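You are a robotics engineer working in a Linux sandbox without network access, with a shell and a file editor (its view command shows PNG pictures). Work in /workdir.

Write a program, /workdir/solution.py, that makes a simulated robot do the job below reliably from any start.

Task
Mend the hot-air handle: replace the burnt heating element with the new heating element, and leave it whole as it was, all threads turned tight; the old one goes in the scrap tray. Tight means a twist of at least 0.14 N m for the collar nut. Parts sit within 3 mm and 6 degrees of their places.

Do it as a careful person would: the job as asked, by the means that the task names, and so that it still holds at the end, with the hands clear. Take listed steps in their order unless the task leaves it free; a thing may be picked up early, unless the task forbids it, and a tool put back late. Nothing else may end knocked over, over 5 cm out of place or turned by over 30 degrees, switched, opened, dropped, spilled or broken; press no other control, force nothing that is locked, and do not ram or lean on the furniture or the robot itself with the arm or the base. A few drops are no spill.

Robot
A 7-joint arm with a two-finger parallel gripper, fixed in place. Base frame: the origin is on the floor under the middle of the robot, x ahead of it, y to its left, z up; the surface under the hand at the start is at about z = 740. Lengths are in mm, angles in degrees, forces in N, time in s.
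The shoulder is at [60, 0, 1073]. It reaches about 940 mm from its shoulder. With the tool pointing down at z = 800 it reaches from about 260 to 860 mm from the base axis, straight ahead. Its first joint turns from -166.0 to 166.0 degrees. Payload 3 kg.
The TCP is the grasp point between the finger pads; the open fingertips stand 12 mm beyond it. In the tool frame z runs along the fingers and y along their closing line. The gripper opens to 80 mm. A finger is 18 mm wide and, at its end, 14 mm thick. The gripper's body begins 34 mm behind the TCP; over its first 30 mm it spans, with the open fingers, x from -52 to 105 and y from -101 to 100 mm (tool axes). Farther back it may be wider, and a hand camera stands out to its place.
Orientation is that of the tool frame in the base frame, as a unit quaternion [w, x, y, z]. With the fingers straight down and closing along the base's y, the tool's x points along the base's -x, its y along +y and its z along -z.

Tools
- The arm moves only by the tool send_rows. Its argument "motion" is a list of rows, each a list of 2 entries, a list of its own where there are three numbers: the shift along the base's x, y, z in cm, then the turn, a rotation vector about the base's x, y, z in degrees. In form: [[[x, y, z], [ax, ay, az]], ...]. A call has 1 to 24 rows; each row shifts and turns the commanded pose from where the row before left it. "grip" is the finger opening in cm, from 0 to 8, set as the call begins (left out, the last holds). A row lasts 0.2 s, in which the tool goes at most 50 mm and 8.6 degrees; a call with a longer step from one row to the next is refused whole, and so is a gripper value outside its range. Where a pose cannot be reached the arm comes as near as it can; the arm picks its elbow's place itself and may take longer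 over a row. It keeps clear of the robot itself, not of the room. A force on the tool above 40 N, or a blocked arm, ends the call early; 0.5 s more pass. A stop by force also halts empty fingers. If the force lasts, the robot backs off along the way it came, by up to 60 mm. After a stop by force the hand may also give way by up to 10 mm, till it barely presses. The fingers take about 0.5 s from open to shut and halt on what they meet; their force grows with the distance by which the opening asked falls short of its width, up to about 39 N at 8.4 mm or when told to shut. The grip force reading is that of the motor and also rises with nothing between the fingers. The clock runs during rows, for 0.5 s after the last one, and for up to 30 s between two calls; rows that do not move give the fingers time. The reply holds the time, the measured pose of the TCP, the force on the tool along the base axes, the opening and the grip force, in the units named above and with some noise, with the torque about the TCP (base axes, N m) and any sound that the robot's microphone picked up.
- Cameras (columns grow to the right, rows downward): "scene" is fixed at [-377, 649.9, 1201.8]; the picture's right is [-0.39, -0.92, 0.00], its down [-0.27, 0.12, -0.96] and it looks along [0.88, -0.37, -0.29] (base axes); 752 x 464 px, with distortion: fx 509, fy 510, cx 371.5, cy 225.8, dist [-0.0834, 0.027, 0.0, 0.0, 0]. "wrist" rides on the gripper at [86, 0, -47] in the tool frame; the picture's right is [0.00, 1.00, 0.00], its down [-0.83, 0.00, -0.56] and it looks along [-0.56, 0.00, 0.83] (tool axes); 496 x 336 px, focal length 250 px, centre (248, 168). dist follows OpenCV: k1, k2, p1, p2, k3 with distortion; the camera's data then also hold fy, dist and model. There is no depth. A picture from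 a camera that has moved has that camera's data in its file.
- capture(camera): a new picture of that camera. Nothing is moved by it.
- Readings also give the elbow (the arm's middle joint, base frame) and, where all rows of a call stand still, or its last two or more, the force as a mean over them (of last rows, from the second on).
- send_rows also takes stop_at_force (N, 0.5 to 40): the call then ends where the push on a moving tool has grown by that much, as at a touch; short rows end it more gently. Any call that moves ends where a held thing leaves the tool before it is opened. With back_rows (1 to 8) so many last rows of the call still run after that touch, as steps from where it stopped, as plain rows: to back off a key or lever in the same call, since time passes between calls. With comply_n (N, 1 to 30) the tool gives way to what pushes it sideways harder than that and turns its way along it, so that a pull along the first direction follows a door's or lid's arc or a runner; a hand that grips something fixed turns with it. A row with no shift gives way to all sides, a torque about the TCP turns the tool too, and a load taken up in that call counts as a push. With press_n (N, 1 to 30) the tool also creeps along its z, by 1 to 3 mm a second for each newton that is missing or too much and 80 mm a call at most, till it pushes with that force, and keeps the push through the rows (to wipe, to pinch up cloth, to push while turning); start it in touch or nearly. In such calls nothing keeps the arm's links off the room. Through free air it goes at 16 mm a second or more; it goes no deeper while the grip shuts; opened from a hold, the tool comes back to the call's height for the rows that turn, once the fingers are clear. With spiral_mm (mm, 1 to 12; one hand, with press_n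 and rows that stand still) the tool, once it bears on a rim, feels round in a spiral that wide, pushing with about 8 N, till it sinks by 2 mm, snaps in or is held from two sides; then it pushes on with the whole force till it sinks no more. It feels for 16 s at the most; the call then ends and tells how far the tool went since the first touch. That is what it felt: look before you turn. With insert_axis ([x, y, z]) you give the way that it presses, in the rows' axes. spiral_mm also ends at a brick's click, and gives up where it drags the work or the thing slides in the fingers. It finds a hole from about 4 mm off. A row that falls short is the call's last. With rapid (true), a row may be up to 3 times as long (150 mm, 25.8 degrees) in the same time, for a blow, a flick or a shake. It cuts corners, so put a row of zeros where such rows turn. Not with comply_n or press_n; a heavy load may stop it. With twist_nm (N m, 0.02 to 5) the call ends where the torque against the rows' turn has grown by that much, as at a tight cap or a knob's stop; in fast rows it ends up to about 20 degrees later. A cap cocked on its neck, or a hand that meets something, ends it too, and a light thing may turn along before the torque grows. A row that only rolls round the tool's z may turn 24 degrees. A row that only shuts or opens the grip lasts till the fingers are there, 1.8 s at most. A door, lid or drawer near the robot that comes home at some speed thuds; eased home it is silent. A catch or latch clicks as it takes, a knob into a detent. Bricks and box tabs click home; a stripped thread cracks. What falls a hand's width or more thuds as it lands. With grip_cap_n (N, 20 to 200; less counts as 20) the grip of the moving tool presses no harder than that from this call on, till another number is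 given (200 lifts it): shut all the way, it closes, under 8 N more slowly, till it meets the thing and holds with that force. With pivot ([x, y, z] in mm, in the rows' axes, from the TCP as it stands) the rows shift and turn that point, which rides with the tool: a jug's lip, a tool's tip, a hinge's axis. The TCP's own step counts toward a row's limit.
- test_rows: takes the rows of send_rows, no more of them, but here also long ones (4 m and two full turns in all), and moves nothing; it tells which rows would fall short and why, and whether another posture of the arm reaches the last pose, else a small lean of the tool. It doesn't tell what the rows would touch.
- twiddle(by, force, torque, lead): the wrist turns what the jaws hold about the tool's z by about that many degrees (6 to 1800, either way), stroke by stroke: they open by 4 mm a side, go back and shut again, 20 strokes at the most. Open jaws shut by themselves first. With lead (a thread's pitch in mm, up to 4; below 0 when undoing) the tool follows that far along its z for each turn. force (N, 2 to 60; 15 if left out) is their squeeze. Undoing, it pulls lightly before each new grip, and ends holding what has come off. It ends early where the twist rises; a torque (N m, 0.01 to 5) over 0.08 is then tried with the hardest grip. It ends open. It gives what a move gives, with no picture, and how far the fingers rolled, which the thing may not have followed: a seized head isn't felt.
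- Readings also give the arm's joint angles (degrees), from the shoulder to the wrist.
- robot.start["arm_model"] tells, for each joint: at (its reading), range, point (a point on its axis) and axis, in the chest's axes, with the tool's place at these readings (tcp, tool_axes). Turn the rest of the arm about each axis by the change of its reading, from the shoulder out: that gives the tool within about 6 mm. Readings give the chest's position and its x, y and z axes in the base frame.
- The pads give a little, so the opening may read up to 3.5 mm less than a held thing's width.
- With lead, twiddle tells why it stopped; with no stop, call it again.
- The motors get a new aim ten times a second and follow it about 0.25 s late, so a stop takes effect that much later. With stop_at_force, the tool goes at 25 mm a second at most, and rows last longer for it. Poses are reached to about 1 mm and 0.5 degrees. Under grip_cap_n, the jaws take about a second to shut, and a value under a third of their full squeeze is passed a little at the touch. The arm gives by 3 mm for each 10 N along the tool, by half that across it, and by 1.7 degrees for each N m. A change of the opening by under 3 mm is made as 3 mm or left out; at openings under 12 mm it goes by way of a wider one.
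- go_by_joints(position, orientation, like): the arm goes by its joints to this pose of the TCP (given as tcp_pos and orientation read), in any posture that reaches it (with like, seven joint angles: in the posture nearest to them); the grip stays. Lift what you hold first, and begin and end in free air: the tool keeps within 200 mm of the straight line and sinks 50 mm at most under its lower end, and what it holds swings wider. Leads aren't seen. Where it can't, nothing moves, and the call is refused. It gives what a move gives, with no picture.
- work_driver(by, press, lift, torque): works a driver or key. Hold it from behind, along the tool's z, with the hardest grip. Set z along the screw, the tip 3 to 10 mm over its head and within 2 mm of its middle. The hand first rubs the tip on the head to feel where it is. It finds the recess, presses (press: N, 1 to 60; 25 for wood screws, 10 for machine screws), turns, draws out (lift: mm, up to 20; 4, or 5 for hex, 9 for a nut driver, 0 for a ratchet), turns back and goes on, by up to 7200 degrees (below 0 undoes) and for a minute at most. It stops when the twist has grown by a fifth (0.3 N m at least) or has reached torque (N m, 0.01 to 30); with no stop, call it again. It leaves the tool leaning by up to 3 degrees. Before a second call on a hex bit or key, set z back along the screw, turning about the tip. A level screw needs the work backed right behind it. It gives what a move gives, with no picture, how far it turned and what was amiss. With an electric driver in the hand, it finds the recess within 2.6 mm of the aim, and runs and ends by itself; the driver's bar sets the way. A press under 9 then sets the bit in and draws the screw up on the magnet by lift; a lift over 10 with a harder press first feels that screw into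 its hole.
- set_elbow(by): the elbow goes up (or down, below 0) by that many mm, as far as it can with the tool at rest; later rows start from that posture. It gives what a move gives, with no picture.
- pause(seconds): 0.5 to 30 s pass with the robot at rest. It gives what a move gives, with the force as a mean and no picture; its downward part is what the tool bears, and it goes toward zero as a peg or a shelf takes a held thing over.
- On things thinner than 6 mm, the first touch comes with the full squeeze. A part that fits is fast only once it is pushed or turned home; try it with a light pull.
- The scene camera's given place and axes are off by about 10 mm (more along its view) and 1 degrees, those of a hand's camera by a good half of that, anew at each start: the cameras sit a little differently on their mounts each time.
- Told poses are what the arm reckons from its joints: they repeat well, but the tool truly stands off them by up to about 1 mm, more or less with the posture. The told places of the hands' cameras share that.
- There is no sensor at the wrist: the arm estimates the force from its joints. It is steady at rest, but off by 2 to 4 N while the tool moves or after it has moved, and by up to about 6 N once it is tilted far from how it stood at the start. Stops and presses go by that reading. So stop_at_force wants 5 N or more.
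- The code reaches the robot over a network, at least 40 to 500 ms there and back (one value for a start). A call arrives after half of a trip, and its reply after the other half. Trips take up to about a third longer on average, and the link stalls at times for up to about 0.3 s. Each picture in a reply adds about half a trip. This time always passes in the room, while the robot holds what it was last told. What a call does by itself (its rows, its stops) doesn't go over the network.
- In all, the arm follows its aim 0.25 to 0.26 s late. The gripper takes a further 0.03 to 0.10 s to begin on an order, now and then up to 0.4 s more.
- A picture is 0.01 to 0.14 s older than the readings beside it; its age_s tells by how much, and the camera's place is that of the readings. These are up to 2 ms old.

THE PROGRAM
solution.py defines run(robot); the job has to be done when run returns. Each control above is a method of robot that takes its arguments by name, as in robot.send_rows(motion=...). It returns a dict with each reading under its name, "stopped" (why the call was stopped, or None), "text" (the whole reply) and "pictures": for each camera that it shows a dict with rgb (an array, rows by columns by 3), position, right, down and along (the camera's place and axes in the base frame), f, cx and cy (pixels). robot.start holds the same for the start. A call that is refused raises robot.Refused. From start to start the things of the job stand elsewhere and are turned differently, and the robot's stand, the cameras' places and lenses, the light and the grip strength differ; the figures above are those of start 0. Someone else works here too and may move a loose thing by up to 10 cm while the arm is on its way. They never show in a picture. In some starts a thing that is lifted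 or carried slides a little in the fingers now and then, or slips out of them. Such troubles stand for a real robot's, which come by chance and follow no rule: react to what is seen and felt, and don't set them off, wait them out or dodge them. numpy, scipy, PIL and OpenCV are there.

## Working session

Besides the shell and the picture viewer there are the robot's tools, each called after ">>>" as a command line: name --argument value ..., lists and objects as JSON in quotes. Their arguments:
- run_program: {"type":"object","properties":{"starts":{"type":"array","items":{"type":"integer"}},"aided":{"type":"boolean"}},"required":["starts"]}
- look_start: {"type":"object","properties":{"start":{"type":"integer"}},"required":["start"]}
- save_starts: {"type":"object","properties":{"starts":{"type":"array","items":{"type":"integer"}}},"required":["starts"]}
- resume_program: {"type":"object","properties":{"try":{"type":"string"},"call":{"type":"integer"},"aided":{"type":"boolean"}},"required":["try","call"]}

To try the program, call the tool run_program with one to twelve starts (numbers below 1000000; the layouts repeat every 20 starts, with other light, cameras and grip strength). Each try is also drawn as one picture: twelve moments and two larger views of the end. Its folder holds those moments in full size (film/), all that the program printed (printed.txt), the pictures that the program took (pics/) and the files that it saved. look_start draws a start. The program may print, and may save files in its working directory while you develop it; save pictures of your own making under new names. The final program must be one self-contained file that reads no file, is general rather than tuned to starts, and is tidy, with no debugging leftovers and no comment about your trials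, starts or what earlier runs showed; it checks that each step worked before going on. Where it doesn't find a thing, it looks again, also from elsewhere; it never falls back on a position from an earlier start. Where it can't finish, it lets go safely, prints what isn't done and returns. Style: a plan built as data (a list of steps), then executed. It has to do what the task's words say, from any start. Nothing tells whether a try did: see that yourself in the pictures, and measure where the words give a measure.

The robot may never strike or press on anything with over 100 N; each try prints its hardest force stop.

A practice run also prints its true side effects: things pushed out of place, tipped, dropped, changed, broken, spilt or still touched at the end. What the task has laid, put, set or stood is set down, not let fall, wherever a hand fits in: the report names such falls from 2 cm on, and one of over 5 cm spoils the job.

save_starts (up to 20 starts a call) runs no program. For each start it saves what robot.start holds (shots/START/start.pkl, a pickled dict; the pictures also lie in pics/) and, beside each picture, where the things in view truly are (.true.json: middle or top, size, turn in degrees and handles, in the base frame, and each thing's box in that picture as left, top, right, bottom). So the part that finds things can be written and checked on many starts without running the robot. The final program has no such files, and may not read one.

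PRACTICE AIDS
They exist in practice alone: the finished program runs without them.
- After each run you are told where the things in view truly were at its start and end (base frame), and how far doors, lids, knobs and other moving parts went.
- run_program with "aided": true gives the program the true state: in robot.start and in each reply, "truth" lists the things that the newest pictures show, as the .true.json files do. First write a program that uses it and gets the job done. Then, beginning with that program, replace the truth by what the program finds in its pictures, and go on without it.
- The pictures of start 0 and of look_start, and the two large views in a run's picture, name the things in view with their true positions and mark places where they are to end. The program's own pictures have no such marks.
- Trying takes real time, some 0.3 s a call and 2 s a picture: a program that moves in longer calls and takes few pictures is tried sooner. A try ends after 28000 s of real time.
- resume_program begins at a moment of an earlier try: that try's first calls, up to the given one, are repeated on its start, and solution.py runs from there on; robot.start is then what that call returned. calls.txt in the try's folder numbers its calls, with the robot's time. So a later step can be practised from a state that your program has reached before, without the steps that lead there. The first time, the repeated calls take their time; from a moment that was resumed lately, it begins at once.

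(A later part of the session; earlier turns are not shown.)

```bash
cd /workdir && sed -n 420,900p solution.py
```

```text
def fit_bore(view, top, radius, least=0.5):
    """The middle of the dark hole in a standing part's top, if it is near there."""
    def model(view, xy):
        return [view.rim(at_height(xy, top[2]), UP, radius, (0, 340), DARKER, count=18)]

    fits = [fit_outlines([view], model, guess[:2], np.array([5.0, 5.0]), (6, 3, 2)) for guess in square_grid(top, 5, 5)]
    xy, share = max(fits, key=lambda fit: fit[1] - np.linalg.norm(fit[0] - top[:2]) / 100)
    return at_height(xy, top[2]) if share > least else None


def fit_socket(views, top, yaw=None):
    """The middle of the socket's top, the heading through its holes, and the share of the outline found.

    The values are x, y, the heading, how far blur swells the light top, and a height for each view.
    """
    def middle(view, values):
        return at_height(values, values[4 + views.index(view)])

    def holes(view, values, yaw):
        return np.array([middle(view, values) + side * PIN_OFFSET * heading(yaw) for side in (1, -1)])

    def rim(view, values):
        return [view.rim(middle(view, values), UP, BODY_RADIUS + values[3], (0, 345), LIGHTER, count=24)]

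    def rim_and_holes(view, values):
        return rim(view, values) + [view.rim(hole, UP, HOLE_RADIUS - values[3], (0, 315), DARKER, count=8)
                                    for hole in holes(view, values, values[2])]

    ones = np.ones(len(views))
    values, _ = fit_outlines(views, rim, np.r_[top[:2], 0, 0, top[2] * ones], np.r_[3, 3, 1, 0.3, ones], (8, 4, 2))
    values[2] = yaw if yaw is not None else min(
        range(0, 180, 3), key=lambda yaw: sum(view.colours(holes(view, values, yaw)).sum() for view in views))
    values, share = fit_outlines(views, rim_and_holes, values, np.r_[1, 1, 4, 0.2, ones], (2, 1.5))
    return at_height(values, values[4:].mean()), values[2], share


def body_outlines(view, centre, axis):
    """The silhouette of the new element's body; the axis points to the pins."""
    top = centre - axis * BODY_LENGTH / 2
    top_arc = (120, 240) if (top - view.place) @ axis > 0 else (-60, 60)
    return [view.flanks(centre, axis, (-20, 22), BODY_RADIUS, BLUER, 14),
            view.rim(centre + axis * BODY_LENGTH / 2, axis, BODY_RADIUS, (-60, 60), BLUER, axis, 8),
            view.rim(top, axis, TOP_RADIUS, top_arc, BLUER, -axis, 8)]


def foot_outlines(view, centre, axis):
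    """The part of it that stands out of the fingers, against any background."""
    return [view.flanks(centre, axis, (18.5, 23), BODY_RADIUS, None, 5),
            view.rim(centre + axis * BODY_LENGTH / 2, axis, BODY_RADIUS, (-60, 60), None, axis, 8)]


def pin_outlines(view, centre, axis, across):
    foot = centre + axis * BODY_LENGTH / 2
    return [view.flanks(foot + side * PIN_OFFSET * across, axis, (2, 5), PIN_RADIUS, GOLDEN, 6) for side in (1, -1)]


def pin_evidence(view, centre, axis, across):
    """How much more golden than their sides the two pins' places are."""
    side = view.facing(centre, axis)[1]
    local = lattice([-PIN_OFFSET, PIN_OFFSET], BODY_LENGTH / 2 + np.arange(3, 6.6, 0.5), [-2.2, 0, 2.2])
    gold = np.nan_to_num(view.colours(centre + local @ [across, axis, side]) @ GOLDEN).reshape(2, -1, 3)
    return np.sqrt(np.maximum(gold[..., 1] - np.maximum(gold[..., 0], gold[..., 2]), 0)).mean()


def lying_frame(values):
    """Middle, axis and pin-to-pin direction from [x, y, z, yaw, rise, roll]."""
    axis = heading(*values[3:5])
    return values[:3], axis, rotation(axis * values[5]) @ heading(values[3] + 90)


def fit_body(views, values, spread, reaches, body=body_outlines):
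    """Fit all but the roll."""
    found, share = fit_outlines(views, lambda view, x: body(view, x[:3], heading(*x[3:])), values[:5],
                                np.array(spread, float), reaches)
    return np.r_[found, values[5]], share


def fit_element(views, values, spread, body=body_outlines):
    """Fit body and pins together, from near by."""
    def model(view, x):
        centre, axis, across = lying_frame(x)
        return body(view, centre, axis) + pin_outlines(view, centre, axis, across)
    return fit_outlines(views, model, values, np.array(spread, float), (2, 1.5, 1.5))


def fit_lying_element(views, centre, yaw):
    """[x, y, z, yaw, rise, roll] of an element that lies roughly there, or None."""
    guesses = []
    for flip, along in itertools.product((0, 180), (0, 7, -7)):
        values = [*centre + along * heading(yaw), yaw + flip, 0, 0]
        values, share = fit_body(views, values, [6, 6, 1.5, 6, 1], (12, 7, 4, 2))
        singles = [fit_body([view], values, [1, 1, 0.01, 1, 0.01], (3, 2))[0] for view in views]
        for roll in range(-90, 90, 5):
            evidence = np.mean([pin_evidence(view, *lying_frame(np.r_[single[:5], roll]))
                                for view, single in zip(views, singles)])
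            guesses.append((evidence, share, [*values[:5], roll]))
    evidence, share, values = max(guesses, key=lambda guess: guess[0] + 3 * guess[1])
    return np.array(values) if share > (0.5 if evidence > 1 else 0.88) else None


def fit_held_element(views, values):
    """Fit where the element has shifted and rolled to between the fingers."""
    values, _ = fit_body(views, values, [2, 2, 0.01, 0.3, 0.01], (5, 3, 2), foot_outlines)
    values[5] = max(values[5] + np.arange(-16, 17, 2),
                    key=lambda roll: sum(pin_evidence(view, *lying_frame(np.r_[values[:5], roll])) for view in views))
    return fit_element(views, values, [1, 1, 0.01, 0.3, 0.01, 8], foot_outlines)


# ---------------------------------------------------------------- the bench

def prism(outside, top):
    """A distance function for a shape with the given footprint, up to a height."""
    def distance(points):
        across, above = outside(points[:, :2]), points[:, 2] - top
        return np.hypot(np.maximum(across, 0), np.maximum(above, 0)) + np.minimum(np.maximum(across, above), 0)
    return distance


def disc(centre, radius):
    return lambda xy: np.linalg.norm(xy - centre[:2], axis=-1) - radius


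def rectangle(centre, yaw, half):
    axes = np.array([heading(yaw)[:2], heading(yaw + 90)[:2]]).T

    def outside(xy):
        beyond = np.abs((xy - centre[:2]) @ axes) - half
        return np.linalg.norm(np.maximum(beyond, 0), axis=-1) + np.minimum(beyond.max(-1), 0)
    return outside


def opened(mask, size):
    return cv2.morphologyEx(mask.astype(np.uint8), cv2.MORPH_OPEN, np.ones((size, size))) > 0


class Lying(NamedTuple):
    """A part on its side."""
    part: Part
    centre: np.ndarray
    yaw: float  # the heading of its foot
    rise: float = 0.0
    rest: float = BODY_RADIUS  # how high its middle is over its lowest point
    nut: float = 0.0  # how far from the barrel's foot the nut begins

    @property
    def by_nozzle(self):
        """Whether the nut leaves only the barrel's nozzle free to be gripped."""
        return self.part is BARREL and self.nut > 24

    @property
    def holds(self):
        """How far from the middle toward the foot it may be gripped; the last is the nearest to the top."""
        if self.part is BARREL:
            return (-32 if self.by_nozzle else min(7 - self.nut, -11),)
        return 0, 8, -8, 15, -15, 20, -20

    @property
    def width(self):
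        return 2 * NOZZLE_RADIUS if self.by_nozzle else self.part.width

    def point(self, hold):
        return self.centre + hold * heading(self.yaw, self.rise)

    def laid(self, place, yaw):
        return self._replace(centre=place + UP * self.rest, yaw=yaw)


class Bench:
    """A map of the table round the handle, and what the hand must keep clear of."""

    CELL, FIRST, SHAPE = 2.0, np.array([-260.0, -300.0]), (280, 330)

    def __init__(self, handle, yaw, views):
        self.handle, self.yaw, self.first_views = handle, yaw, views
        self.axes = np.array([heading(yaw), heading(yaw + 90)])
        self.local = np.stack(np.indices(self.SHAPE), -1) * self.CELL + self.FIRST
        self.cells = handle + self.local @ self.axes
        self.plate = rectangle(handle, yaw, PLATE_HALF + 0.5)
        self.obstacles = {"plate": prism(self.plate, PLATE_TOP), "stand": prism(disc(handle, 28), TABLE + 42),
                          "grip": prism(disc(handle, 21), SOCKET_TOP + 6)}
        self.white = np.nanmedian([self.plate_colour(view) for view in views], 0)
        self.posts, self.lying, self.surfaces = {}, {}, []
        self.tray = self.wood = None
        self.stand("stack", handle, 12, NOZZLE_TOP)
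        self.update(views)

    def stand(self, name, place, radius, top):
        """Note something upright."""
        self.take(name)
        self.posts[name] = (place, radius, top)
        self.obstacles[name] = prism(disc(place, radius), top)

    def lay(self, lying):
        """Note a part on its side."""
        part = lying.part
        self.take(part.name)
        self.lying[part.name] = lying
        outside = rectangle(lying.centre, lying.yaw, np.array([part.length / 2 + 4, part.radius + 1]))
        self.obstacles[part.name] = prism(outside, lying.centre[2] + max(lying.rest, part.radius) + 2)

    def take(self, name):
        for notes in (self.posts, self.lying, self.obstacles):
            notes.pop(name, None)

    def clearance(self, points, ignore=()):
        return np.min([distance(points) for name, distance in self.obstacles.items() if name not in ignore], 0)

    def floor(self, place):
        """The height of what a thing at this place rests on."""
        tops = {"plate": PLATE_TOP, "tray floor": TRAY_FLOOR, "mat": MAT_TOP}
        below = at_height(place, TABLE)[None]
        return max((top for name, top in tops.items() if name in self.obstacles and self.obstacles[name](below) < 0),
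                   default=TABLE)

    def plate_colour(self, view):
        arc = view.rim(at_height(self.handle, PLATE_TOP), UP, 38, (-100, 100), None)
        return np.nanmedian(view.colours(arc.points), 0)

    def balanced(self, view, blur=0.6):
        return cv2.GaussianBlur(view.rgb, (0, 0), blur) / np.float32(self.white)

    def unhidden(self, view, image):
        """An image with NaN where the fingers, the handle or standing parts hide the bench."""
        hidden = view.silhouette([post_piece(place, radius + 2, top + 2)
                                  for place, radius, top in [(self.handle, 26, SOCKET_TOP + 6), *self.posts.values()]])
        hidden[FINGER_ROW:] = 1
        return np.where(hidden[..., None], np.float32(np.nan), image)

    def top_view(self, view, height, image=None):
        """The picture, or an image made from it, laid on a level plane."""
        image = self.balanced(view) if image is None else image
        return view.colours(self.cells + UP * (height - TABLE), self.unhidden(view, image))

    def blobs(self, mask):
        """The rectangle round each patch of a mask: centre, yaw of its long side, length, width, fill."""
        count, labels = cv2.connectedComponents(mask.astype(np.uint8))
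        for label in range(1, count):
            points = self.cells[labels == label][:, :2]
            centre, size, angle = cv2.minAreaRect(points.astype(np.float32))
            length, width = max(size) + self.CELL / 2, min(size) + self.CELL / 2
            yield (at_height(centre, TABLE), angle + 90 * (size[1] > size[0]), length, width,
                   len(points) * self.CELL ** 2 / (length * width))

    def update(self, views):
        """Map the card, the tray, the mat, the lying element and all else from these views."""
        xy = self.cells[..., :2]
        mosaic = np.nanmedian([self.top_view(view, TABLE + 6) for view in views], 0)
        red, green, blue = np.moveaxis(mosaic, -1, 0)
        pale = (mosaic.min(-1) > 0.74 * mosaic.max(-1)) & (green > 0.4)
        self.wood = np.nanmedian(mosaic[np.abs(self.plate(xy) - 25) < 15], 0)
        wood = np.abs(tint(mosaic / self.wood)).max(-1)
        cloth = (red < 0.8 * green) & (red > 0.4 * green) & (blue < green) & (blue > 0.6 * green)
        fixed = self.map_card(pale) | (self.plate(xy) < 2) | self.map_tray(views, mosaic)
        known = fixed | (wood < 0.2) | cloth | self.map_mat((red > 2 * green) & (blue > 0.5 * green))
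        for place, radius, _ in self.posts.values():
            known |= disc(place, radius + 20)(xy) < 0
        self.map_element(pale & ~fixed, known)
        for part, centre, yaw, *_ in self.lying.values():
            known |= rectangle(centre, yaw, np.array([part.length / 2, part.radius]))(xy) < 0.8 * part.radius
        self.obstacles["clutter"] = prism(self.distance_to(opened(~known, 5)), TABLE + 30)
        self.obstacles["beyond"] = prism(lambda xy: (xy - self.cells[0, 0, :2]) @ self.axes[1, :2], TABLE + 90)
        self.surfaces = [self.distance_to(opened(~surface, 2)) for surface in (wood < 0.1, cloth)]

    def free_spots(self, radius):
        """Places with this much bare, level table round them."""
        spots = self.cells[5::10, 5::10].reshape(-1, 3)
        bare = np.max([surface(spots[:, :2]) for surface in self.surfaces], 0)
        from_middle = np.abs(self.local[5::10, 5::10].reshape(-1, 2) - self.local.mean((0, 1)))
        inside = from_middle < np.multiply(self.SHAPE, self.CELL / 2) - radius
        return spots[inside.all(1) & (bare > radius) & (self.clearance(spots + UP) > radius)]

    def distance_to(self, mask):
        field = (distance_transform_edt(~mask) - 0.5) * self.CELL

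        def outside(xy):
            cells = ((xy - self.handle[:2]) @ self.axes[:, :2].T - self.FIRST) / self.CELL
            return map_coordinates(field, cells.T, order=1, mode="nearest")
        return outside

    def map_card(self, pale):
        """The instruction card leans back from a foot line behind the handle."""
        lines = lattice(range(90, 285, 2), np.linspace(-0.16, 0.16, 33))
        across = np.arange(-200.0, 140.0, 6)
        ahead = lines[:, :1] + lines[:, 1:] * across

        def share(offset):
            cells = (np.stack(np.broadcast_arrays(ahead + offset, across), -1) - self.FIRST) / self.CELL
            return map_coordinates(pale.astype(float), np.moveaxis(cells, -1, 0), order=1).mean(1)

        step = share(3) + share(9) - share(-3) - share(-9)
        if step.max() < 0.7:
            raise Trouble("the instruction card was not seen")
        distance, slant = lines[step.argmax()]
        back = unit(self.axes[0] - slant * self.axes[1])
        foot = self.handle + self.axes[0] * distance
        normal = heading(bearing(back) + 180, 90 - CARD_SLOPE)
        self.obstacles["card"] = lambda points: np.maximum((points - foot) @ normal - 3, points[:, 2] - CARD_TOP)
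        return (self.cells - foot) @ back > -5

    def map_tray(self, views, mosaic):
        """The tray's rim is where all views see yellow at its height."""
        layers = np.array([self.top_view(view, TRAY_TOP) for view in views])
        yellow = is_yellow(layers).sum(0) > 0.7 * np.isfinite(layers[..., 0]).sum(0)
        self.tray = None
        for centre, yaw, length, width, fill in self.blobs(opened(yellow, 2)):
            if np.abs([length, width] - 2 * TRAY_HALF).max() < 14 and fill > 0.5:
                self.tray = (centre, yaw)
                outside = rectangle(centre, yaw, TRAY_HALF)
                self.obstacles["tray"] = prism(lambda xy: np.abs(outside(xy) + 2) - 3, TRAY_TOP + 1)
                self.obstacles["tray floor"] = prism(outside, TRAY_FLOOR)
                return outside(self.cells[..., :2]) < np.where(is_yellow(mosaic), 30, 8)
        return np.zeros(self.SHAPE, bool)

    def map_mat(self, red):
        """The small red mat has a cup at its middle."""
        self.take("mat")
        self.take("cup")
        for centre, yaw, length, width, fill in self.blobs(opened(red, 3)):
            if 52 < width <= length < 76 and fill > 0.6:
                outside = rectangle(centre, yaw, 32.0)
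                self.obstacles["mat"] = prism(outside, MAT_TOP)
                self.obstacles["cup"] = prism(disc(centre, 13), TABLE + 25)
                return outside(self.cells[..., :2]) < 3
        return np.zeros(self.SHAPE, bool)

    def map_element(self, pale, background):
        """The new element is the pale bar that has nothing but known things round it."""
        window = (np.stack(np.indices((51, 51)), -1) - 25) * self.CELL @ self.axes[:, :2]

        def match(yaw):
            outside = rectangle(np.zeros(2), yaw, np.array([BODY_LENGTH / 2, BODY_RADIUS]))(window)
            inner, outer = (cv2.filter2D(np.float32(layer), -1, zone / zone.sum(), borderType=cv2.BORDER_CONSTANT)
                            for layer, zone in ((pale, outside < -0.5), (background & ~pale, np.abs(outside - 8) < 4)))
            return (inner * outer).max(), np.unravel_index((inner * outer).argmax(), self.SHAPE), yaw

        score, cell, yaw = max(map(match, np.arange(0, 180, 7.5)))
        if score > 0.4:
            self.lay(Lying(NEW_ELEMENT, at_height(self.cells[cell], self.floor(self.cells[cell]) + BODY_RADIUS), yaw))

    def coloured(self, view, part):
        """A mask of where the picture has the part's colours."""
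        red, green, blue = np.moveaxis(np.log(self.balanced(view, 1.0) + 0.01), -1, 0)
        return cv2.inRange(np.dstack([green, red - green, blue - green]), *part.colours) > 0

    def changes(self, view, first_view, part):
        """An image that is 1 where the part's colours show and did not show at first; NaN where that is unknown."""
        ground = view.ground(TABLE + 4)
        before = first_view.colours(ground, self.balanced(first_view, 1.0))
        now = self.balanced(view, 1.0)
        change = np.log((now + 0.02) / (before + 0.02))
        change -= np.nanmedian(change, (0, 1))
        changed = (np.ptp(change, axis=2) > 0.09) | (change.max(2) < -0.9) | (change.min(2) > 0.2)
        bare = (np.abs(tint(now / self.wood)).max(2) < 0.07) & (now[..., 1] > 0.75 * self.wood[1])
        mask = opened(changed & ~bare & self.coloured(view, part), 3)
        unknown = np.isnan(before[..., 0]) | (first_view.pixels(ground)[..., 1] > FINGER_ROW)
        return np.dstack([np.where(unknown, np.nan, mask).astype(np.float32)] * 3)

    def find_part(self, part, views, least):
        """Note a lost part that stands or lies on the bench, or has come to stand on top of the handle."""
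        images = [self.changes(view, first_view, part) for view, first_view in zip(views, self.first_views)]
        masks = [self.unhidden(view, image)[..., 0] for view, image in zip(views, images)]
        layers = [self.top_view(view, TABLE + part.radius, image)[..., 0] for view, image in zip(views, images)]
        density = cv2.GaussianBlur(np.nansum(layers, 0) / np.maximum(np.isfinite(layers).sum(0), 2), (0, 0), 5)

        def standing(spot):
            guesses = [[x, y, 0, -90, 0] for x, y, _ in square_grid(spot, 12, 12)]
            return spot[2], *fit_silhouette(views, masks, part, spot, guesses, [6, 6, 0, 0, 0])

        def lying(spot, rise, nut):
            thickest = (part.length / 2 - nut - NUT_LENGTH / 2) * (part is BARREL)
            guesses = [[*(spot - 0.8 * thickest * heading(yaw))[:2], yaw, rise, nut] for yaw in range(0, 360, 20)]
            return spot[2], *fit_silhouette(views, masks, part, spot, guesses, [8, 8, 12, 6, 8 * (part is BARREL)])

        fits = [standing(at_height(self.handle, self.posts["stack"][2]))]
        for _ in range(4):
            place = self.cells[np.unravel_index(density.argmax(), self.SHAPE)]
            density[np.linalg.norm(self.cells - place, axis=2) < 50] = 0
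            spot = at_height(place, self.floor(place))
            fits += [standing(spot)] + [lying(spot, *way) for way in (BARREL_RESTS if part is BARREL else [(0, 0)])]
        floor, overlap, middle, (_, _, yaw, rise, nut) = max(fits, key=lambda fit: fit[1])
        if overlap > least and part.bore and rise == -90:
            self.stand(part.name, middle, part.radius, floor + part.length)
        elif overlap > least:
            self.lay(Lying(part, middle, yaw, rise, middle[2] - floor, nut))

    def tray_is_there(self, view):
        """Whether a picture from over the tray shows it where it was mapped."""
        layer, outside = self.top_view(view, TRAY_TOP), rectangle(*self.tray, TRAY_HALF)(self.cells[..., :2])
        yellow, seen = is_yellow(layer), np.isfinite(layer[..., 0])
        inner, outer = (yellow[seen & zone].mean() for zone in (outside < 0, np.abs(outside - 20) < 10))
        return inner > 0.6 and outer < 0.1

    def tray_holds(self, view, part):
        """Whether a picture from over the tray shows the part in it."""
        image = np.dstack([np.float32(self.coloured(view, part))] * 3)
        layer = self.top_view(view, TRAY_FLOOR + part.radius, image)[..., 0]
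        area = np.nansum(layer[rectangle(*self.tray, TRAY_HALF)(self.cells[..., :2]) < -3]) * self.CELL ** 2
        return area > 0.3 * part.length * part.width


def tint(colours):
    """The logarithms of R/G and B/G."""
    return np.log(colours[..., ::2] / colours[..., 1:2])


def is_yellow(colours):
    red, green, blue = np.moveaxis(colours, -1, 0)
    return (blue < 0.42 * green) & (red > green) & (red < 1.8 * green)


# ---------------------------------------------------------------- the arm

CAMERA_PLACE, CAMERA_AXIS = np.array([86.0, 0.0, -47.0]), unit([-0.56, 0.0, 0.83])
JOINT_MARGIN, SPARE_ROOM = 7.0, 10.0  # at a caution of 1


def balls(points, radius):
    return np.column_stack([points, np.broadcast_to(radius, len(points))])


def hand_balls(opening):
    """Balls [x, y, z, radius] in the tool frame that cover the hand."""
    finger = np.vstack([balls(lattice([-9, -3, 3, 9], [0, 7, 14], [12, 5, -2, -10]), 1.0),
                        balls(lattice([-10, 0, 10], [0, 10, 20], [-20]), 3.0),
                        balls(lattice([-10, 0, 10], [0, 14, 27], [-32]), 3.0)]) + [0, opening / 2, 0, 0]
    along = np.linspace(-100, 100, 17)
    body = np.vstack([lattice([-24, 0, 24], along, [-34]), lattice([-32, 32], along, [-55, -78, -100]),
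                      lattice([0], [-101, 101], [-55, -78, -100]), lattice([-52, -40], [-17, 0, 17], [-45, -66, -87]),
                      lattice([70, 88, 105], [-13, 13], [-36, -54, -72]), lattice([50, 70], [-10, 10], [-70, -110])])
    flange = [[0, 0, -120, 56], [45, 45, -122, 28], [0, 65, -122, 28], [0, -90, -110, 22], [38, 0, -88, 12]]
    return np.vstack([finger, finger * [1, -1, 1, 1], balls(body, 5.0), flange])


class Arm:
    """Moves the hand along ways that are checked against the joints and the bench."""

    def __init__(self, robot):
        self.robot, self.kinematics = robot, Kinematics(robot.start)
        self.reading = robot.start
        self.click = None  # the last sound of an element leaving its socket ("pop") or going home ("snap")
        self.bench, self.mount = None, np.zeros(6)
        self.pose = np.zeros(5)
        self.opening, self.held, self.load = 80.0, None, np.zeros((0, 4))
        self.take_over()

    # ---- readings

    def read(self, name):
        return np.array(self.reading[name], float)

    @property
    def tcp(self):
        return self.read("tcp_pos")

    @property
    def axes(self):
        return Rotation.from_quat(np.roll(self.read("orientation"), -1)).as_matrix()

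    @property
    def width(self):
        return self.reading["gripper_width"]

    @property
    def lift(self):
        """The upward force on the hand."""
        return self.reading["ft_force"][2]

    @property
    def cover(self):
        return np.vstack([hand_balls(self.opening), self.load])

    def take_over(self):
        """Aim at where the hand is."""
        self.aim, self.aim_axes = self.tcp, self.axes
        yaw = self.pose[3] + wrap(bearing(self.axes[:, 1]) - 90 - self.pose[3])
        self.pose = make_pose(self.tcp, yaw, np.degrees(np.arctan2(self.axes[:, 2] @ heading(yaw), -self.axes[2, 2])))

    def look(self, camera="wrist"):
        self.heed(self.robot.pause(seconds=0.5))
```

```bash
cd /workdir && sed -n 900,1400p solution.py
```

```text
        self.heed(self.robot.pause(seconds=0.5))
        picture = self.robot.capture(camera=camera)["pictures"][camera]
        return View(picture, self.mount) if camera == "wrist" else View(picture)

    # ---- plain moves

    def send(self, rows, **options):
        """Run rows of [shift, turn]; returns False if they were stopped."""
        motion = [[[float(x) / 10 for x in row[:3]], [float(x) for x in row[3:]]] for row in rows]
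        return self.heed(self.robot.send_rows(motion=motion, **options))

    def heed(self, reading):
        """Take in the reply to a move; returns False if the move was stopped."""
        self.reading = reading
        self.click = [self.click, *re.findall("pop|snap", str(reading.get("heard")))][-1]
        if reading["stopped"]:
            self.take_over()
        if self.held and (self.width < self.opening - 4 or reading["grasp_force"] < 3):
            part = self.held
            self.open(self.opening + 20)
            raise Trouble(f"the {part.name} has slipped out of the fingers")
        return not reading["stopped"]

    def row_to(self, point, axes):
        row = np.round(np.r_[point - self.aim, turn_between(self.aim_axes, axes)], 1)
        self.aim, self.aim_axes = self.aim + row[:3], rotation(row[3:]) @ self.aim_axes
        return row

    def slide(self, goal, step=35.0, turn_step=7.0, **options):
        """Go straight to a pose; returns False if the hand was stopped on the way."""
        poses = list(steps_between(self.pose, goal, step, turn_step)) + [goal]
        for first in range(0, len(poses), 24):
            rows = [self.row_to(pose[:3], tool_axes(pose)) for pose in poses[first:first + 24]]
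            self.pose = poses[first + len(rows) - 1].copy()
            if not self.send(rows, **options):
                return False
        return True

    def go(self, goal, step=35.0, **options):
        """Go straight to a pose where nothing should be in the way."""
        if (not self.slide(goal, step, **options) or np.linalg.norm(self.tcp - goal[:3]) > 8
                or np.linalg.norm(turn_between(self.axes, tool_axes(goal))) > 3):
            self.take_over()
            raise Trouble(f"the hand did not get where it was sent ({self.reading['stopped']})")

    def rise(self, height, step=15.0):
        self.go(moved(self.pose, UP * height), step)

    def trim(self):
        """Take out most of what is left between the pose asked for and the pose read."""
        shift, turn = self.pose[:3] - self.tcp, turn_between(self.axes, tool_axes(self.pose))
        if 0.5 < np.linalg.norm(shift) < 8 and np.linalg.norm(turn) < 3:
            self.send([self.row_to(self.aim + 0.8 * shift, rotation(turn) @ self.aim_axes), np.zeros(6)])

    def open(self, opening):
        self.opening, self.held, self.load = opening, None, np.zeros((0, 4))
        self.send([np.zeros(6)], grip=opening / 10)

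    def close(self, force):
        for _ in range(3):  # a stop by force halts the fingers
            if self.send([np.zeros(6)], grip=0, grip_cap_n=force):
                break
        self.opening = self.width
        return self.width

    # ---- planned moves

    def room(self, pose, cover, ignore=(), joints=None):
        """The least gap between the bench and the given balls on the hand."""
        placed = balls(pose[:3] + cover[:, :3] @ tool_axes(pose).T, cover[:, 3])
        if joints is not None:
            placed = np.vstack([placed, self.kinematics.links(joints)])
        gaps = placed[:, 2] - TABLE
        if self.bench is not None:
            gaps = np.minimum(gaps, self.bench.clearance(placed[:, :3], ignore))
        return (gaps - placed[:, 3]).min()

    def track(self, joints, way, cover=None, ignore=(), spare=SPARE_ROOM, caution=1.0):
        """The joints at the end of a way, or None where it is blocked or out of reach."""
        for start, goal in zip(way, way[1:]):
            straight_up = goal[2] > start[2] and np.allclose(np.delete(goal - start, 2), 0)
            for pose in steps_between(start, goal, 20, 7):
                joints = self.kinematics.solve(pose, joints)
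                if joints is None or self.kinematics.margin(joints) < caution * JOINT_MARGIN:
                    return None
                needed = caution * min(spare, *(0.2 * np.linalg.norm(pose - end) for end in (way[0], way[-1])))
                if cover is not None and not straight_up and self.room(pose, cover, ignore, joints) < needed:
                    return None
        return joints

    def find_way(self, start, joints, goal, cover, caution):
        """The lowest way between two poses and the joints at its end, or None."""
        goal = make_pose(goal[:3], start[3] + wrap(goal[3] - start[3]), goal[4])
        low = min(start[2], goal[2])
        for height in sorted({min(low + lift, TRAVEL_HEIGHT) for lift in (0, 40, 90, 150, 220, 330)}):
            way = [start] + [moved(end, UP * (height - end[2])) for end in (start, goal) if end[2] < height] + [goal]
            end_joints = self.track(joints, way, cover, caution=caution)
            if end_joints is not None:
                return way, end_joints
        return None

    def overhead(self, pose):
        """Poses with the fingers down, above everything and near the given one."""
        offset = (pose[:3] - self.kinematics.shoulder) * [1, 1, 0]
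        point = self.kinematics.shoulder + unit(offset) * np.clip(np.linalg.norm(offset), 440, 680)
        return [make_pose(at_height(point, TRAVEL_HEIGHT), pose[3] + twist) for twist in (0, 50, -50)]

    def entry(self, goal, cover, caution=1.0):
        """An overhead pose with its joints from which the goal is reached, and the joints there; or None."""
        for top in self.overhead(goal):
            joints = self.kinematics.upright_posture(top)
            if joints is None or self.kinematics.margin(joints) < JOINT_MARGIN:
                continue
            reached = self.track(joints, [top, goal], caution=caution) is not None
            found = reached and self.find_way(top, joints, goal, cover, caution)
            if found:
                return top, joints, found[1]
        return None

    def reaches(self, way, cover, ignore=()):
        """The joints at the end of a way that is entered from overhead, or None."""
        entry = self.entry(way[0], cover)
        return None if entry is None else self.track(entry[2], way, cover, ignore, 0)

    def travel(self, goal):
        """Go to a pose in free air; by way of a fresh posture overhead if the direct way ends in a poor one."""
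        cover = self.cover
        entry = self.entry(goal, cover) or self.entry(goal, cover, 0.6)
        if self.follow(goal, cover, entry and entry[2]):
            return
        if entry is None:
            raise Trouble("a place is out of the arm's reach")
        self.withdraw()
        self.change_posture(*entry[:2])
        if not any(self.follow(goal, cover, caution=caution) for caution in (1.0, 0.3)):
            raise Trouble("no free way was found")

    def withdraw(self):
        """Bring the hand up above everything."""
        while self.pose[2] < TRAVEL_HEIGHT - 5:
            if any(self.follow(top, self.cover) for top in self.overhead(self.pose)):
                return
            inward = (self.overhead(self.pose)[0] - self.pose)[:3] * [1, 1, 0]
            self.go(moved(self.pose, 30 * UP + inward / 8, tilt=np.clip(-self.pose[4], -4, 4)))

    def follow(self, goal, cover, liked=None, caution=1.0):
        """Go to a pose if there is a free way to it, and if that ends near the liked joints."""
        found = self.find_way(self.pose, self.read("joint angles"), goal, cover, caution)
        if found is None or liked is not None and np.abs(found[1] - liked).max() > 35:
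            return False
        for pose in found[0][1:]:
            self.go(pose)
        return True

    def change_posture(self, pose, joints, halvings=2):
        quaternion = np.roll(Rotation.from_matrix(tool_axes(pose)).as_quat(), 1)
        try:
            reading = self.robot.go_by_joints(position=pose[:3].tolist(), orientation=quaternion.tolist(),
                                              like=joints.tolist())
        except self.robot.Refused as refusal:
            if not halvings:
                raise Trouble(f"the arm could not change its posture ({refusal})") from None
            middle = (self.read("joint angles") + joints) / 2
            tcp, tool, _, _ = self.kinematics.forward(middle)
            self.change_posture(self.overhead(make_pose(tcp, bearing(tool[:, 1]) - 90))[0], middle, halvings - 1)
            return self.change_posture(pose, joints, halvings - 1)
        self.pose, self.aim, self.aim_axes = pose.copy(), pose[:3].copy(), tool_axes(pose)
        if not self.heed(reading):
            raise Trouble(f"the arm was stopped ({reading['stopped']})")

    def near(self, pose):
        """The same pose, with its yaw counted from the hand's."""
        return make_pose(pose[:3], self.pose[3] + wrap(pose[3] - self.pose[3]), pose[4])


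# ---------------------------------------------------------------- the job

# Views of the bench: ahead of the handle, to its left, height, and yaw, as seen from the robot.
SURVEY = [(-110, 0, 1070, 0), (-110, 170, 1070, 0), (-40, 120, 1050, -55), (-40, -120, 1050, 55),
          (0, 0, 975, 70), (0, 0, 975, 0), (0, 0, 975, -70)]
SURVEY_SHIFTS = (0, 70, -70)

GENTLE, FIRM, FULL = 20, 30, 200
HOVER = 50.0
NUT_TILT, NUT_OPENING = 60.0, 55.0
SURE_TWIST, LIKELY_TWIST = 0.34, 0.18  # N m; the lower one counts if felt twice running at the thread's end
PICK_TILT, PICK_ALONG, PICK_OPENING, PICK_ROLL = -45.0, 4.0, 26.0, 48.0
TWISTS = sorted(range(-165, 181, 15), key=lambda twist: abs(twist) + 100 * (twist % 30 > 0))
HANDLE = ("grip", "stack")


def first(candidates, trouble):
    for candidate in candidates:
        return candidate
    raise Trouble(trouble)


def fingertip_drop(tilt):
    """How far below the TCP the fingers end."""
    return 12 * np.cos(np.radians(tilt)) + 9 * abs(np.sin(np.radians(tilt)))


def in_hand(element, tcp, axes):
    """The element's middle, axis and pin-to-pin direction in the tool frame."""
    centre, axis, across = lying_frame(element)
    return (centre - tcp) @ axes, axis @ axes, across @ axes


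def lying_grip(lying, hold, yaw, tilt, under):
    """The pose that grips a lying part with the fingertips so far under its axis, or just over the table."""
    pose = make_pose(lying.point(hold), lying.yaw + yaw, tilt)
    height = max(pose[2] - under, TABLE + 1.3) + fingertip_drop(tilt)
    along = tool_axes(pose)[:, 2]
    return moved(pose, along * (height - pose[2]) / along[2])


class Job:
    """The steps of the repair, and what has been found out so far."""

    def __init__(self, robot):
        self.robot, self.arm = robot, Arm(robot)
        self.base = at_height(self.arm.kinematics.shoulder, TABLE)
        self.bench = self.holes = self.taken_from = None
        self.on_handle, self.tried_spots = {BARREL, SLEEVE, OLD_ELEMENT}, []
        self.off_centre = self.lean = self.searches = self.turned = self.thread = 0

    # ---- looking

    def searching_views(self):
        for camera in ("scene", "wrist"):
            yield View(self.robot.start["pictures"][camera])
        for facing in (0, 45, 90, 135, -45, -90, -135):
            self.arm.travel(make_pose(at_height(self.base + 450 * heading(facing), TRAVEL_HEIGHT + 80), facing))
            yield self.arm.look()
            yield self.arm.look("scene")

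    def survey_view(self, handle, ahead, left, height, yaw):
        facing = bearing(handle - self.base)
        point = at_height(handle + ahead * heading(facing) + left * heading(facing + 90), height)
        self.arm.travel(make_pose(point, facing + yaw))
        return self.arm.look()

    def find_handle(self):
        places = square_grid(self.base, 860, 6)
        places = places[np.abs(np.linalg.norm(places - self.base, axis=1) - 590) < 270]
        for view in self.searching_views():
            place = spot_handle(view, places)
            if place is not None:
                views = [self.survey_view(place, *SURVEY[0])]
                place = spot_handle(views[0], square_grid(place, 120, 3))
            if place is None:
                continue
            views += [self.survey_view(place, *where) for where in SURVEY[1:]]
            mount, handle, yaw, share = calibrate(views, place)
            if share > 0.6:
                facing = bearing(handle - self.base)
                self.arm.mount = mount
                self.arm.bench = self.bench = Bench(handle, facing + wrap(yaw - facing, 90), views)
                return
        raise Trouble("the handle was not found")

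    def survey(self, shift=0, lost=None):
        """Map the bench anew, from the first viewpoints or from beside them."""
        lowest = self.bench.posts["stack"][2] + 30 + (lost.length if lost else 0)
        views = [self.survey_view(self.bench.handle, ahead, left + shift, max(height, lowest), yaw)
                 for ahead, left, height, yaw in SURVEY]
        if lost:
            self.bench.find_part(lost, views, 0.55 if shift else 0.35)
        self.bench.update(views)

    def look_for(self, part):
        """Search the bench for a lost part; if it is not seen there, it is felt for on the handle."""
        if part in self.on_handle or part.name in self.bench.obstacles:
            return
        self.survey(SURVEY_SHIFTS[self.searches % len(SURVEY_SHIFTS)], part)
        self.searches += 1
        if part.name not in self.bench.obstacles:
            self.restack(self.on_handle | {part})

    def lose(self, part, trouble):
        self.bench.take(part.name)
        raise Trouble(f"the {part.name} {trouble}")

    def look_at(self, points, yaw, leeway, ignore, tilt=0, nearest=120):
        """A close picture of some points, taken as nearly as may be toward the given heading; or None."""
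        middle, cover = np.mean(points, 0), self.arm.cover
        options = lattice(nearest + np.array([0, 40, 90, 150]), range(-leeway, leeway + 1, 15), [-20, 0, 20, 35])
        for distance, twist, lean in sorted(options, key=lambda o: o[0] + 0.7 * abs(o[1]) + abs(o[2] - tilt)):
            pose = make_pose(middle, yaw + twist, lean)
            axes = tool_axes(pose)
            pose[:3] -= axes @ (CAMERA_PLACE + CAMERA_AXIS * distance)
            rays = np.linspace(points, np.tile(pose[:3] + axes @ CAMERA_PLACE, (len(points), 1)), 40)[2:].reshape(-1, 3)
            if (self.arm.room(pose, cover) > 12 and self.bench.clearance(rays, ignore).min() > 0
                    and self.arm.entry(pose, cover)):
                self.arm.travel(pose)
                return self.arm.look()
        return None

    # ---- gripping and setting down

    def usable(self, pose, opening, ignore=(), spare=0.0):
        """Whether the hand fits at a pose and can come down to it."""
        cover = hand_balls(opening)
        return (self.arm.room(pose, cover, ignore) >= spare
                and self.arm.reaches([moved(pose, UP * HOVER), pose], cover, ignore) is not None)

    def hover(self, pose, opening):
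        if opening < self.arm.opening:
            self.arm.open(opening)
        self.arm.travel(moved(pose, UP * HOVER))
        self.arm.open(opening)

    def descend(self, pose):
        """Bring the open fingers down round something."""
        if not self.arm.slide(self.arm.near(pose), 5, stop_at_force=10):
            raise Trouble("the fingers met something on their way down")
        self.arm.trim()

    def grip(self, width, force, name):
        if abs(self.arm.close(force) - width) > 1.9:
            self.arm.open(width + 16)
            raise Trouble(f"the {name} was not between the fingers")

    def take(self, part, pose, width, force=GENTLE):
        """Come down on a part, shut the fingers on it, and note where it came from."""
        arm = self.arm
        self.bench.take(part.name)
        self.descend(pose)
        self.grip(width, force, part.name)
        arm.held, self.taken_from, self.lean, self.searches = part, arm.pose.copy(), pose[4], 0
        self.off_centre = (arm.pose[:3] - arm.tcp) @ arm.axes[:, 0]

    def touch_down(self, pose, doubt):
        """Lower what is held until it bears; `pose` is where that should be."""
        arm = self.arm
        above, below = (moved(arm.near(pose), UP * height) for height in (doubt, -doubt - 3))
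        if arm.slide(above, 4, stop_at_force=7) or arm.slide(above, 1, stop_at_force=8):
            return not arm.slide(below, 0.7, stop_at_force=5)
        return True

    def set_down(self, pose, doubt, opening):
        """Carry what is held to a pose, and let it go once it bears there."""
        self.arm.travel(moved(pose, UP * HOVER))
        if not self.touch_down(pose, doubt):
            raise Trouble(f"the {self.arm.held.name} found nothing to rest on")
        self.arm.open(opening)

    def feel_in(self, touch, depth, doubt, fit, tries):
        """Lower what is held at spot after spot, the likeliest first, until it goes in."""
        arm, offsets = self.arm, square_grid(np.zeros(3), 3.5 * doubt, 0.1)
        belief = np.exp(-0.5 * (np.linalg.norm(offsets, axis=1) / doubt) ** 2)
        above = touch[2] + 2.5
        if not arm.slide(moved(touch, UP * 2.5), 2, stop_at_force=6):
            above = arm.tcp[2] + 3
            arm.go(make_pose(at_height(touch, above), *touch[3:]), 5)
        errors = [arm.tcp - arm.pose[:3]]
        for _ in range(tries):
            aim = moved(touch, (offsets[belief.argmax()] - np.mean(errors[-4:], 0)) * [1, 1, 0])
            arm.go(make_pose(at_height(aim, above), *touch[3:]), 5)
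            errors.append(arm.tcp - arm.pose[:3])
            inside = moved(aim, -UP * depth)
            if (arm.slide(inside, 0.6, stop_at_force=5)
                    or arm.tcp[2] < touch[2] - 0.8 and arm.slide(inside, 0.6, stop_at_force=9)):
                return True
            missed = np.linalg.norm((offsets + touch[:3] - arm.tcp)[:, :2], axis=1)
            belief *= 1 - 0.9 * np.exp(-(missed / fit) ** 4)
            arm.go(make_pose(at_height(arm.tcp, above), *touch[3:]), 5)
        return False

    def get_clear(self):
        """After trouble: back away, and set down what is still held."""
        arm, part = self.arm, self.arm.held
        arm.take_over()
        if arm.pose[2] < TRAVEL_HEIGHT - 70:
            arm.slide(moved(arm.pose, 60 * UP), 5, stop_at_force=25)
        if part and self.taken_from is None and part.bore:
            self.park(part)
        elif part:
            if self.taken_from is None:
                places = [(spot, self.bench.yaw + 180) for spot in self.parking_spots(part)]
                self.taken_from = self.leaning_pose(part, places)
            self.set_down(self.taken_from, 8, arm.opening + 12)
            arm.rise(HOVER)
        arm.withdraw()

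    def let_go(self):
        """Where no place is reached: lower what is held straight down until it bears, and open the fingers."""
        arm = self.arm
        if arm.held:
            arm.slide(make_pose(at_height(arm.pose, TABLE + 12), *arm.pose[3:]), 4, stop_at_force=8)
            arm.open(arm.opening + 20)
            arm.rise(HOVER)
        arm.withdraw()

    # ---- the collar nut

    def nut_pose(self, swing, height):
        facing = bearing(self.bench.handle - self.base)
        return self.arm.near(make_pose(at_height(self.bench.handle, height), facing + swing, NUT_TILT))

    def nut_standoff(self, swing):
        pose = self.nut_pose(swing, NUT_TOP + 15)
        return moved(pose, -70 * tool_axes(pose)[:, 2])

    def nut_sweep(self):
        """The widest swing of the hand round the nut that the arm and the bench allow."""
        cover = hand_balls(NUT_OPENING)
        for low, high in ((35, 135), (40, 120), (45, 105), (55, 100), (-110, -45)):
            standoff, middle = self.nut_standoff((low + high) / 2), self.nut_pose((low + high) / 2, NUT_TOP - 5)
            ends = (self.arm.reaches([standoff, middle, moved(middle, yaw=side * (high - low) / 2)], cover, HANDLE)
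                    for side in (-1, 1))
            if all(joints is not None and self.arm.kinematics.margin(joints) > 20 for joints in ends):
                return low, high
        raise Trouble("there is no room to turn the collar nut")

    def reach_nut(self, swing, height):
        self.arm.travel(self.nut_standoff(swing))
        self.arm.open(NUT_OPENING)
        if not self.arm.slide(self.nut_pose(swing, height), 5, stop_at_force=12):
            raise Trouble("the fingers met something on their way to the nut")

    def grip_nut(self, swing, height, force):
        self.arm.go(self.nut_pose(swing, height))
        self.arm.trim()
        self.grip(2 * NUT_RADIUS - 0.6, force, "collar nut")

    def leave_nut(self, swing):
        self.arm.go(self.nut_pose(swing, self.arm.pose[2]))
        self.arm.go(self.nut_standoff(swing), 15)

    def unscrew_nut(self):
        """Turn the nut stroke by stroke until a light pull lifts it."""
        arm, (low, high) = self.arm, self.nut_sweep()
        height, rise = NUT_TOP - 5.5, NUT_PITCH * (high - low) / 360
        self.reach_nut((low + high) / 2, height)
        for turned in range(high - low, 2000, high - low):
            self.grip_nut(low, height, FIRM)
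            arm.slide(moved(arm.pose, UP * rise, high - low))
            height, before = min(height + rise, NUT_TOP), arm.tcp[2]
            arm.slide(moved(arm.pose, UP * 3.5))
            free = arm.tcp[2] - before > 2
            arm.slide(moved(arm.pose, -UP * 3.5))
            arm.open(NUT_OPENING)
            if free:
                self.turned, self.thread = 0, max(self.thread, turned)
                return self.leave_nut((low + high) / 2)
        raise Trouble("the collar nut does not come loose")

    def tighten_nut(self):
        """Turn the nut stroke by stroke until the hand feels it hold against the turn."""
        arm, (low, high) = self.arm, self.nut_sweep()
        twists = [0]

        def height():
            return NUT_TOP - 0.5 - min(NUT_PITCH * self.turned / 360, 5)

        def tight():
            return twists[-1] > SURE_TWIST or min(twists[-2:]) > LIKELY_TWIST and self.turned > self.thread

        self.reach_nut((low + high) / 2, height())
        while not tight() and len(twists) < 2200 / (high - low):
            self.grip_nut(high, height(), FIRM if twists[-1] > 0.1 or self.turned > 900 else GENTLE)
            arm.slide(moved(arm.pose, -UP * 1.5))
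            arm.slide(moved(arm.pose, -UP * NUT_PITCH * (high - low) / 360, low - high))
            self.turned, gripped = self.turned + high - low, arm.read("ft_torque")[2]
            arm.open(NUT_OPENING)
            twists.append(gripped - arm.read("ft_torque")[2])
        self.leave_nut((low + high) / 2)
        if not tight():
            raise Trouble("the collar nut does not get tight")
        if self.turned < 720:
            self.unscrew_nut()
            raise Trouble("the collar nut got tight too early")

    # ---- parts that stand

    def restack(self, parts):
        self.on_handle = parts
        top = max((part.seat + part.length for part in parts), default=SOCKET_TOP)
        self.bench.stand("stack", self.bench.handle, 12, top)

    def upright_pose(self, point, opening, ignore, tilts=(0,)):
        """A pose with the fingers down at a point."""
        poses = (make_pose(point, self.bench.yaw + twist, tilt) for tilt in tilts for twist in TWISTS)
        return first((pose for pose in poses if self.usable(pose, opening, ignore, 1)), "there is no room for the hand")

    def carry_upright(self, part):
        self.arm.load = balls(np.outer(np.linspace(0, part.grip - 4, 5), -UP @ self.arm.axes), part.radius)

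    def take_off(self, part):
        """Lift a part off the handle from above."""
        arm = self.arm
        pose = self.upright_pose(at_height(self.bench.handle, part.seat + part.grip), part.width + 20, ("stack",))
        self.hover(pose, part.width + 20)
        self.restack(self.on_handle - {part})
        self.take(part, pose, part.width)
        self.taken_from = None
        if not arm.slide(moved(arm.pose, UP * 12), 2, stop_at_force=32):
            arm.open(part.width + 20)
            self.restack(self.on_handle | {part})
            raise Trouble(f"the {part.name} does not come off")
```

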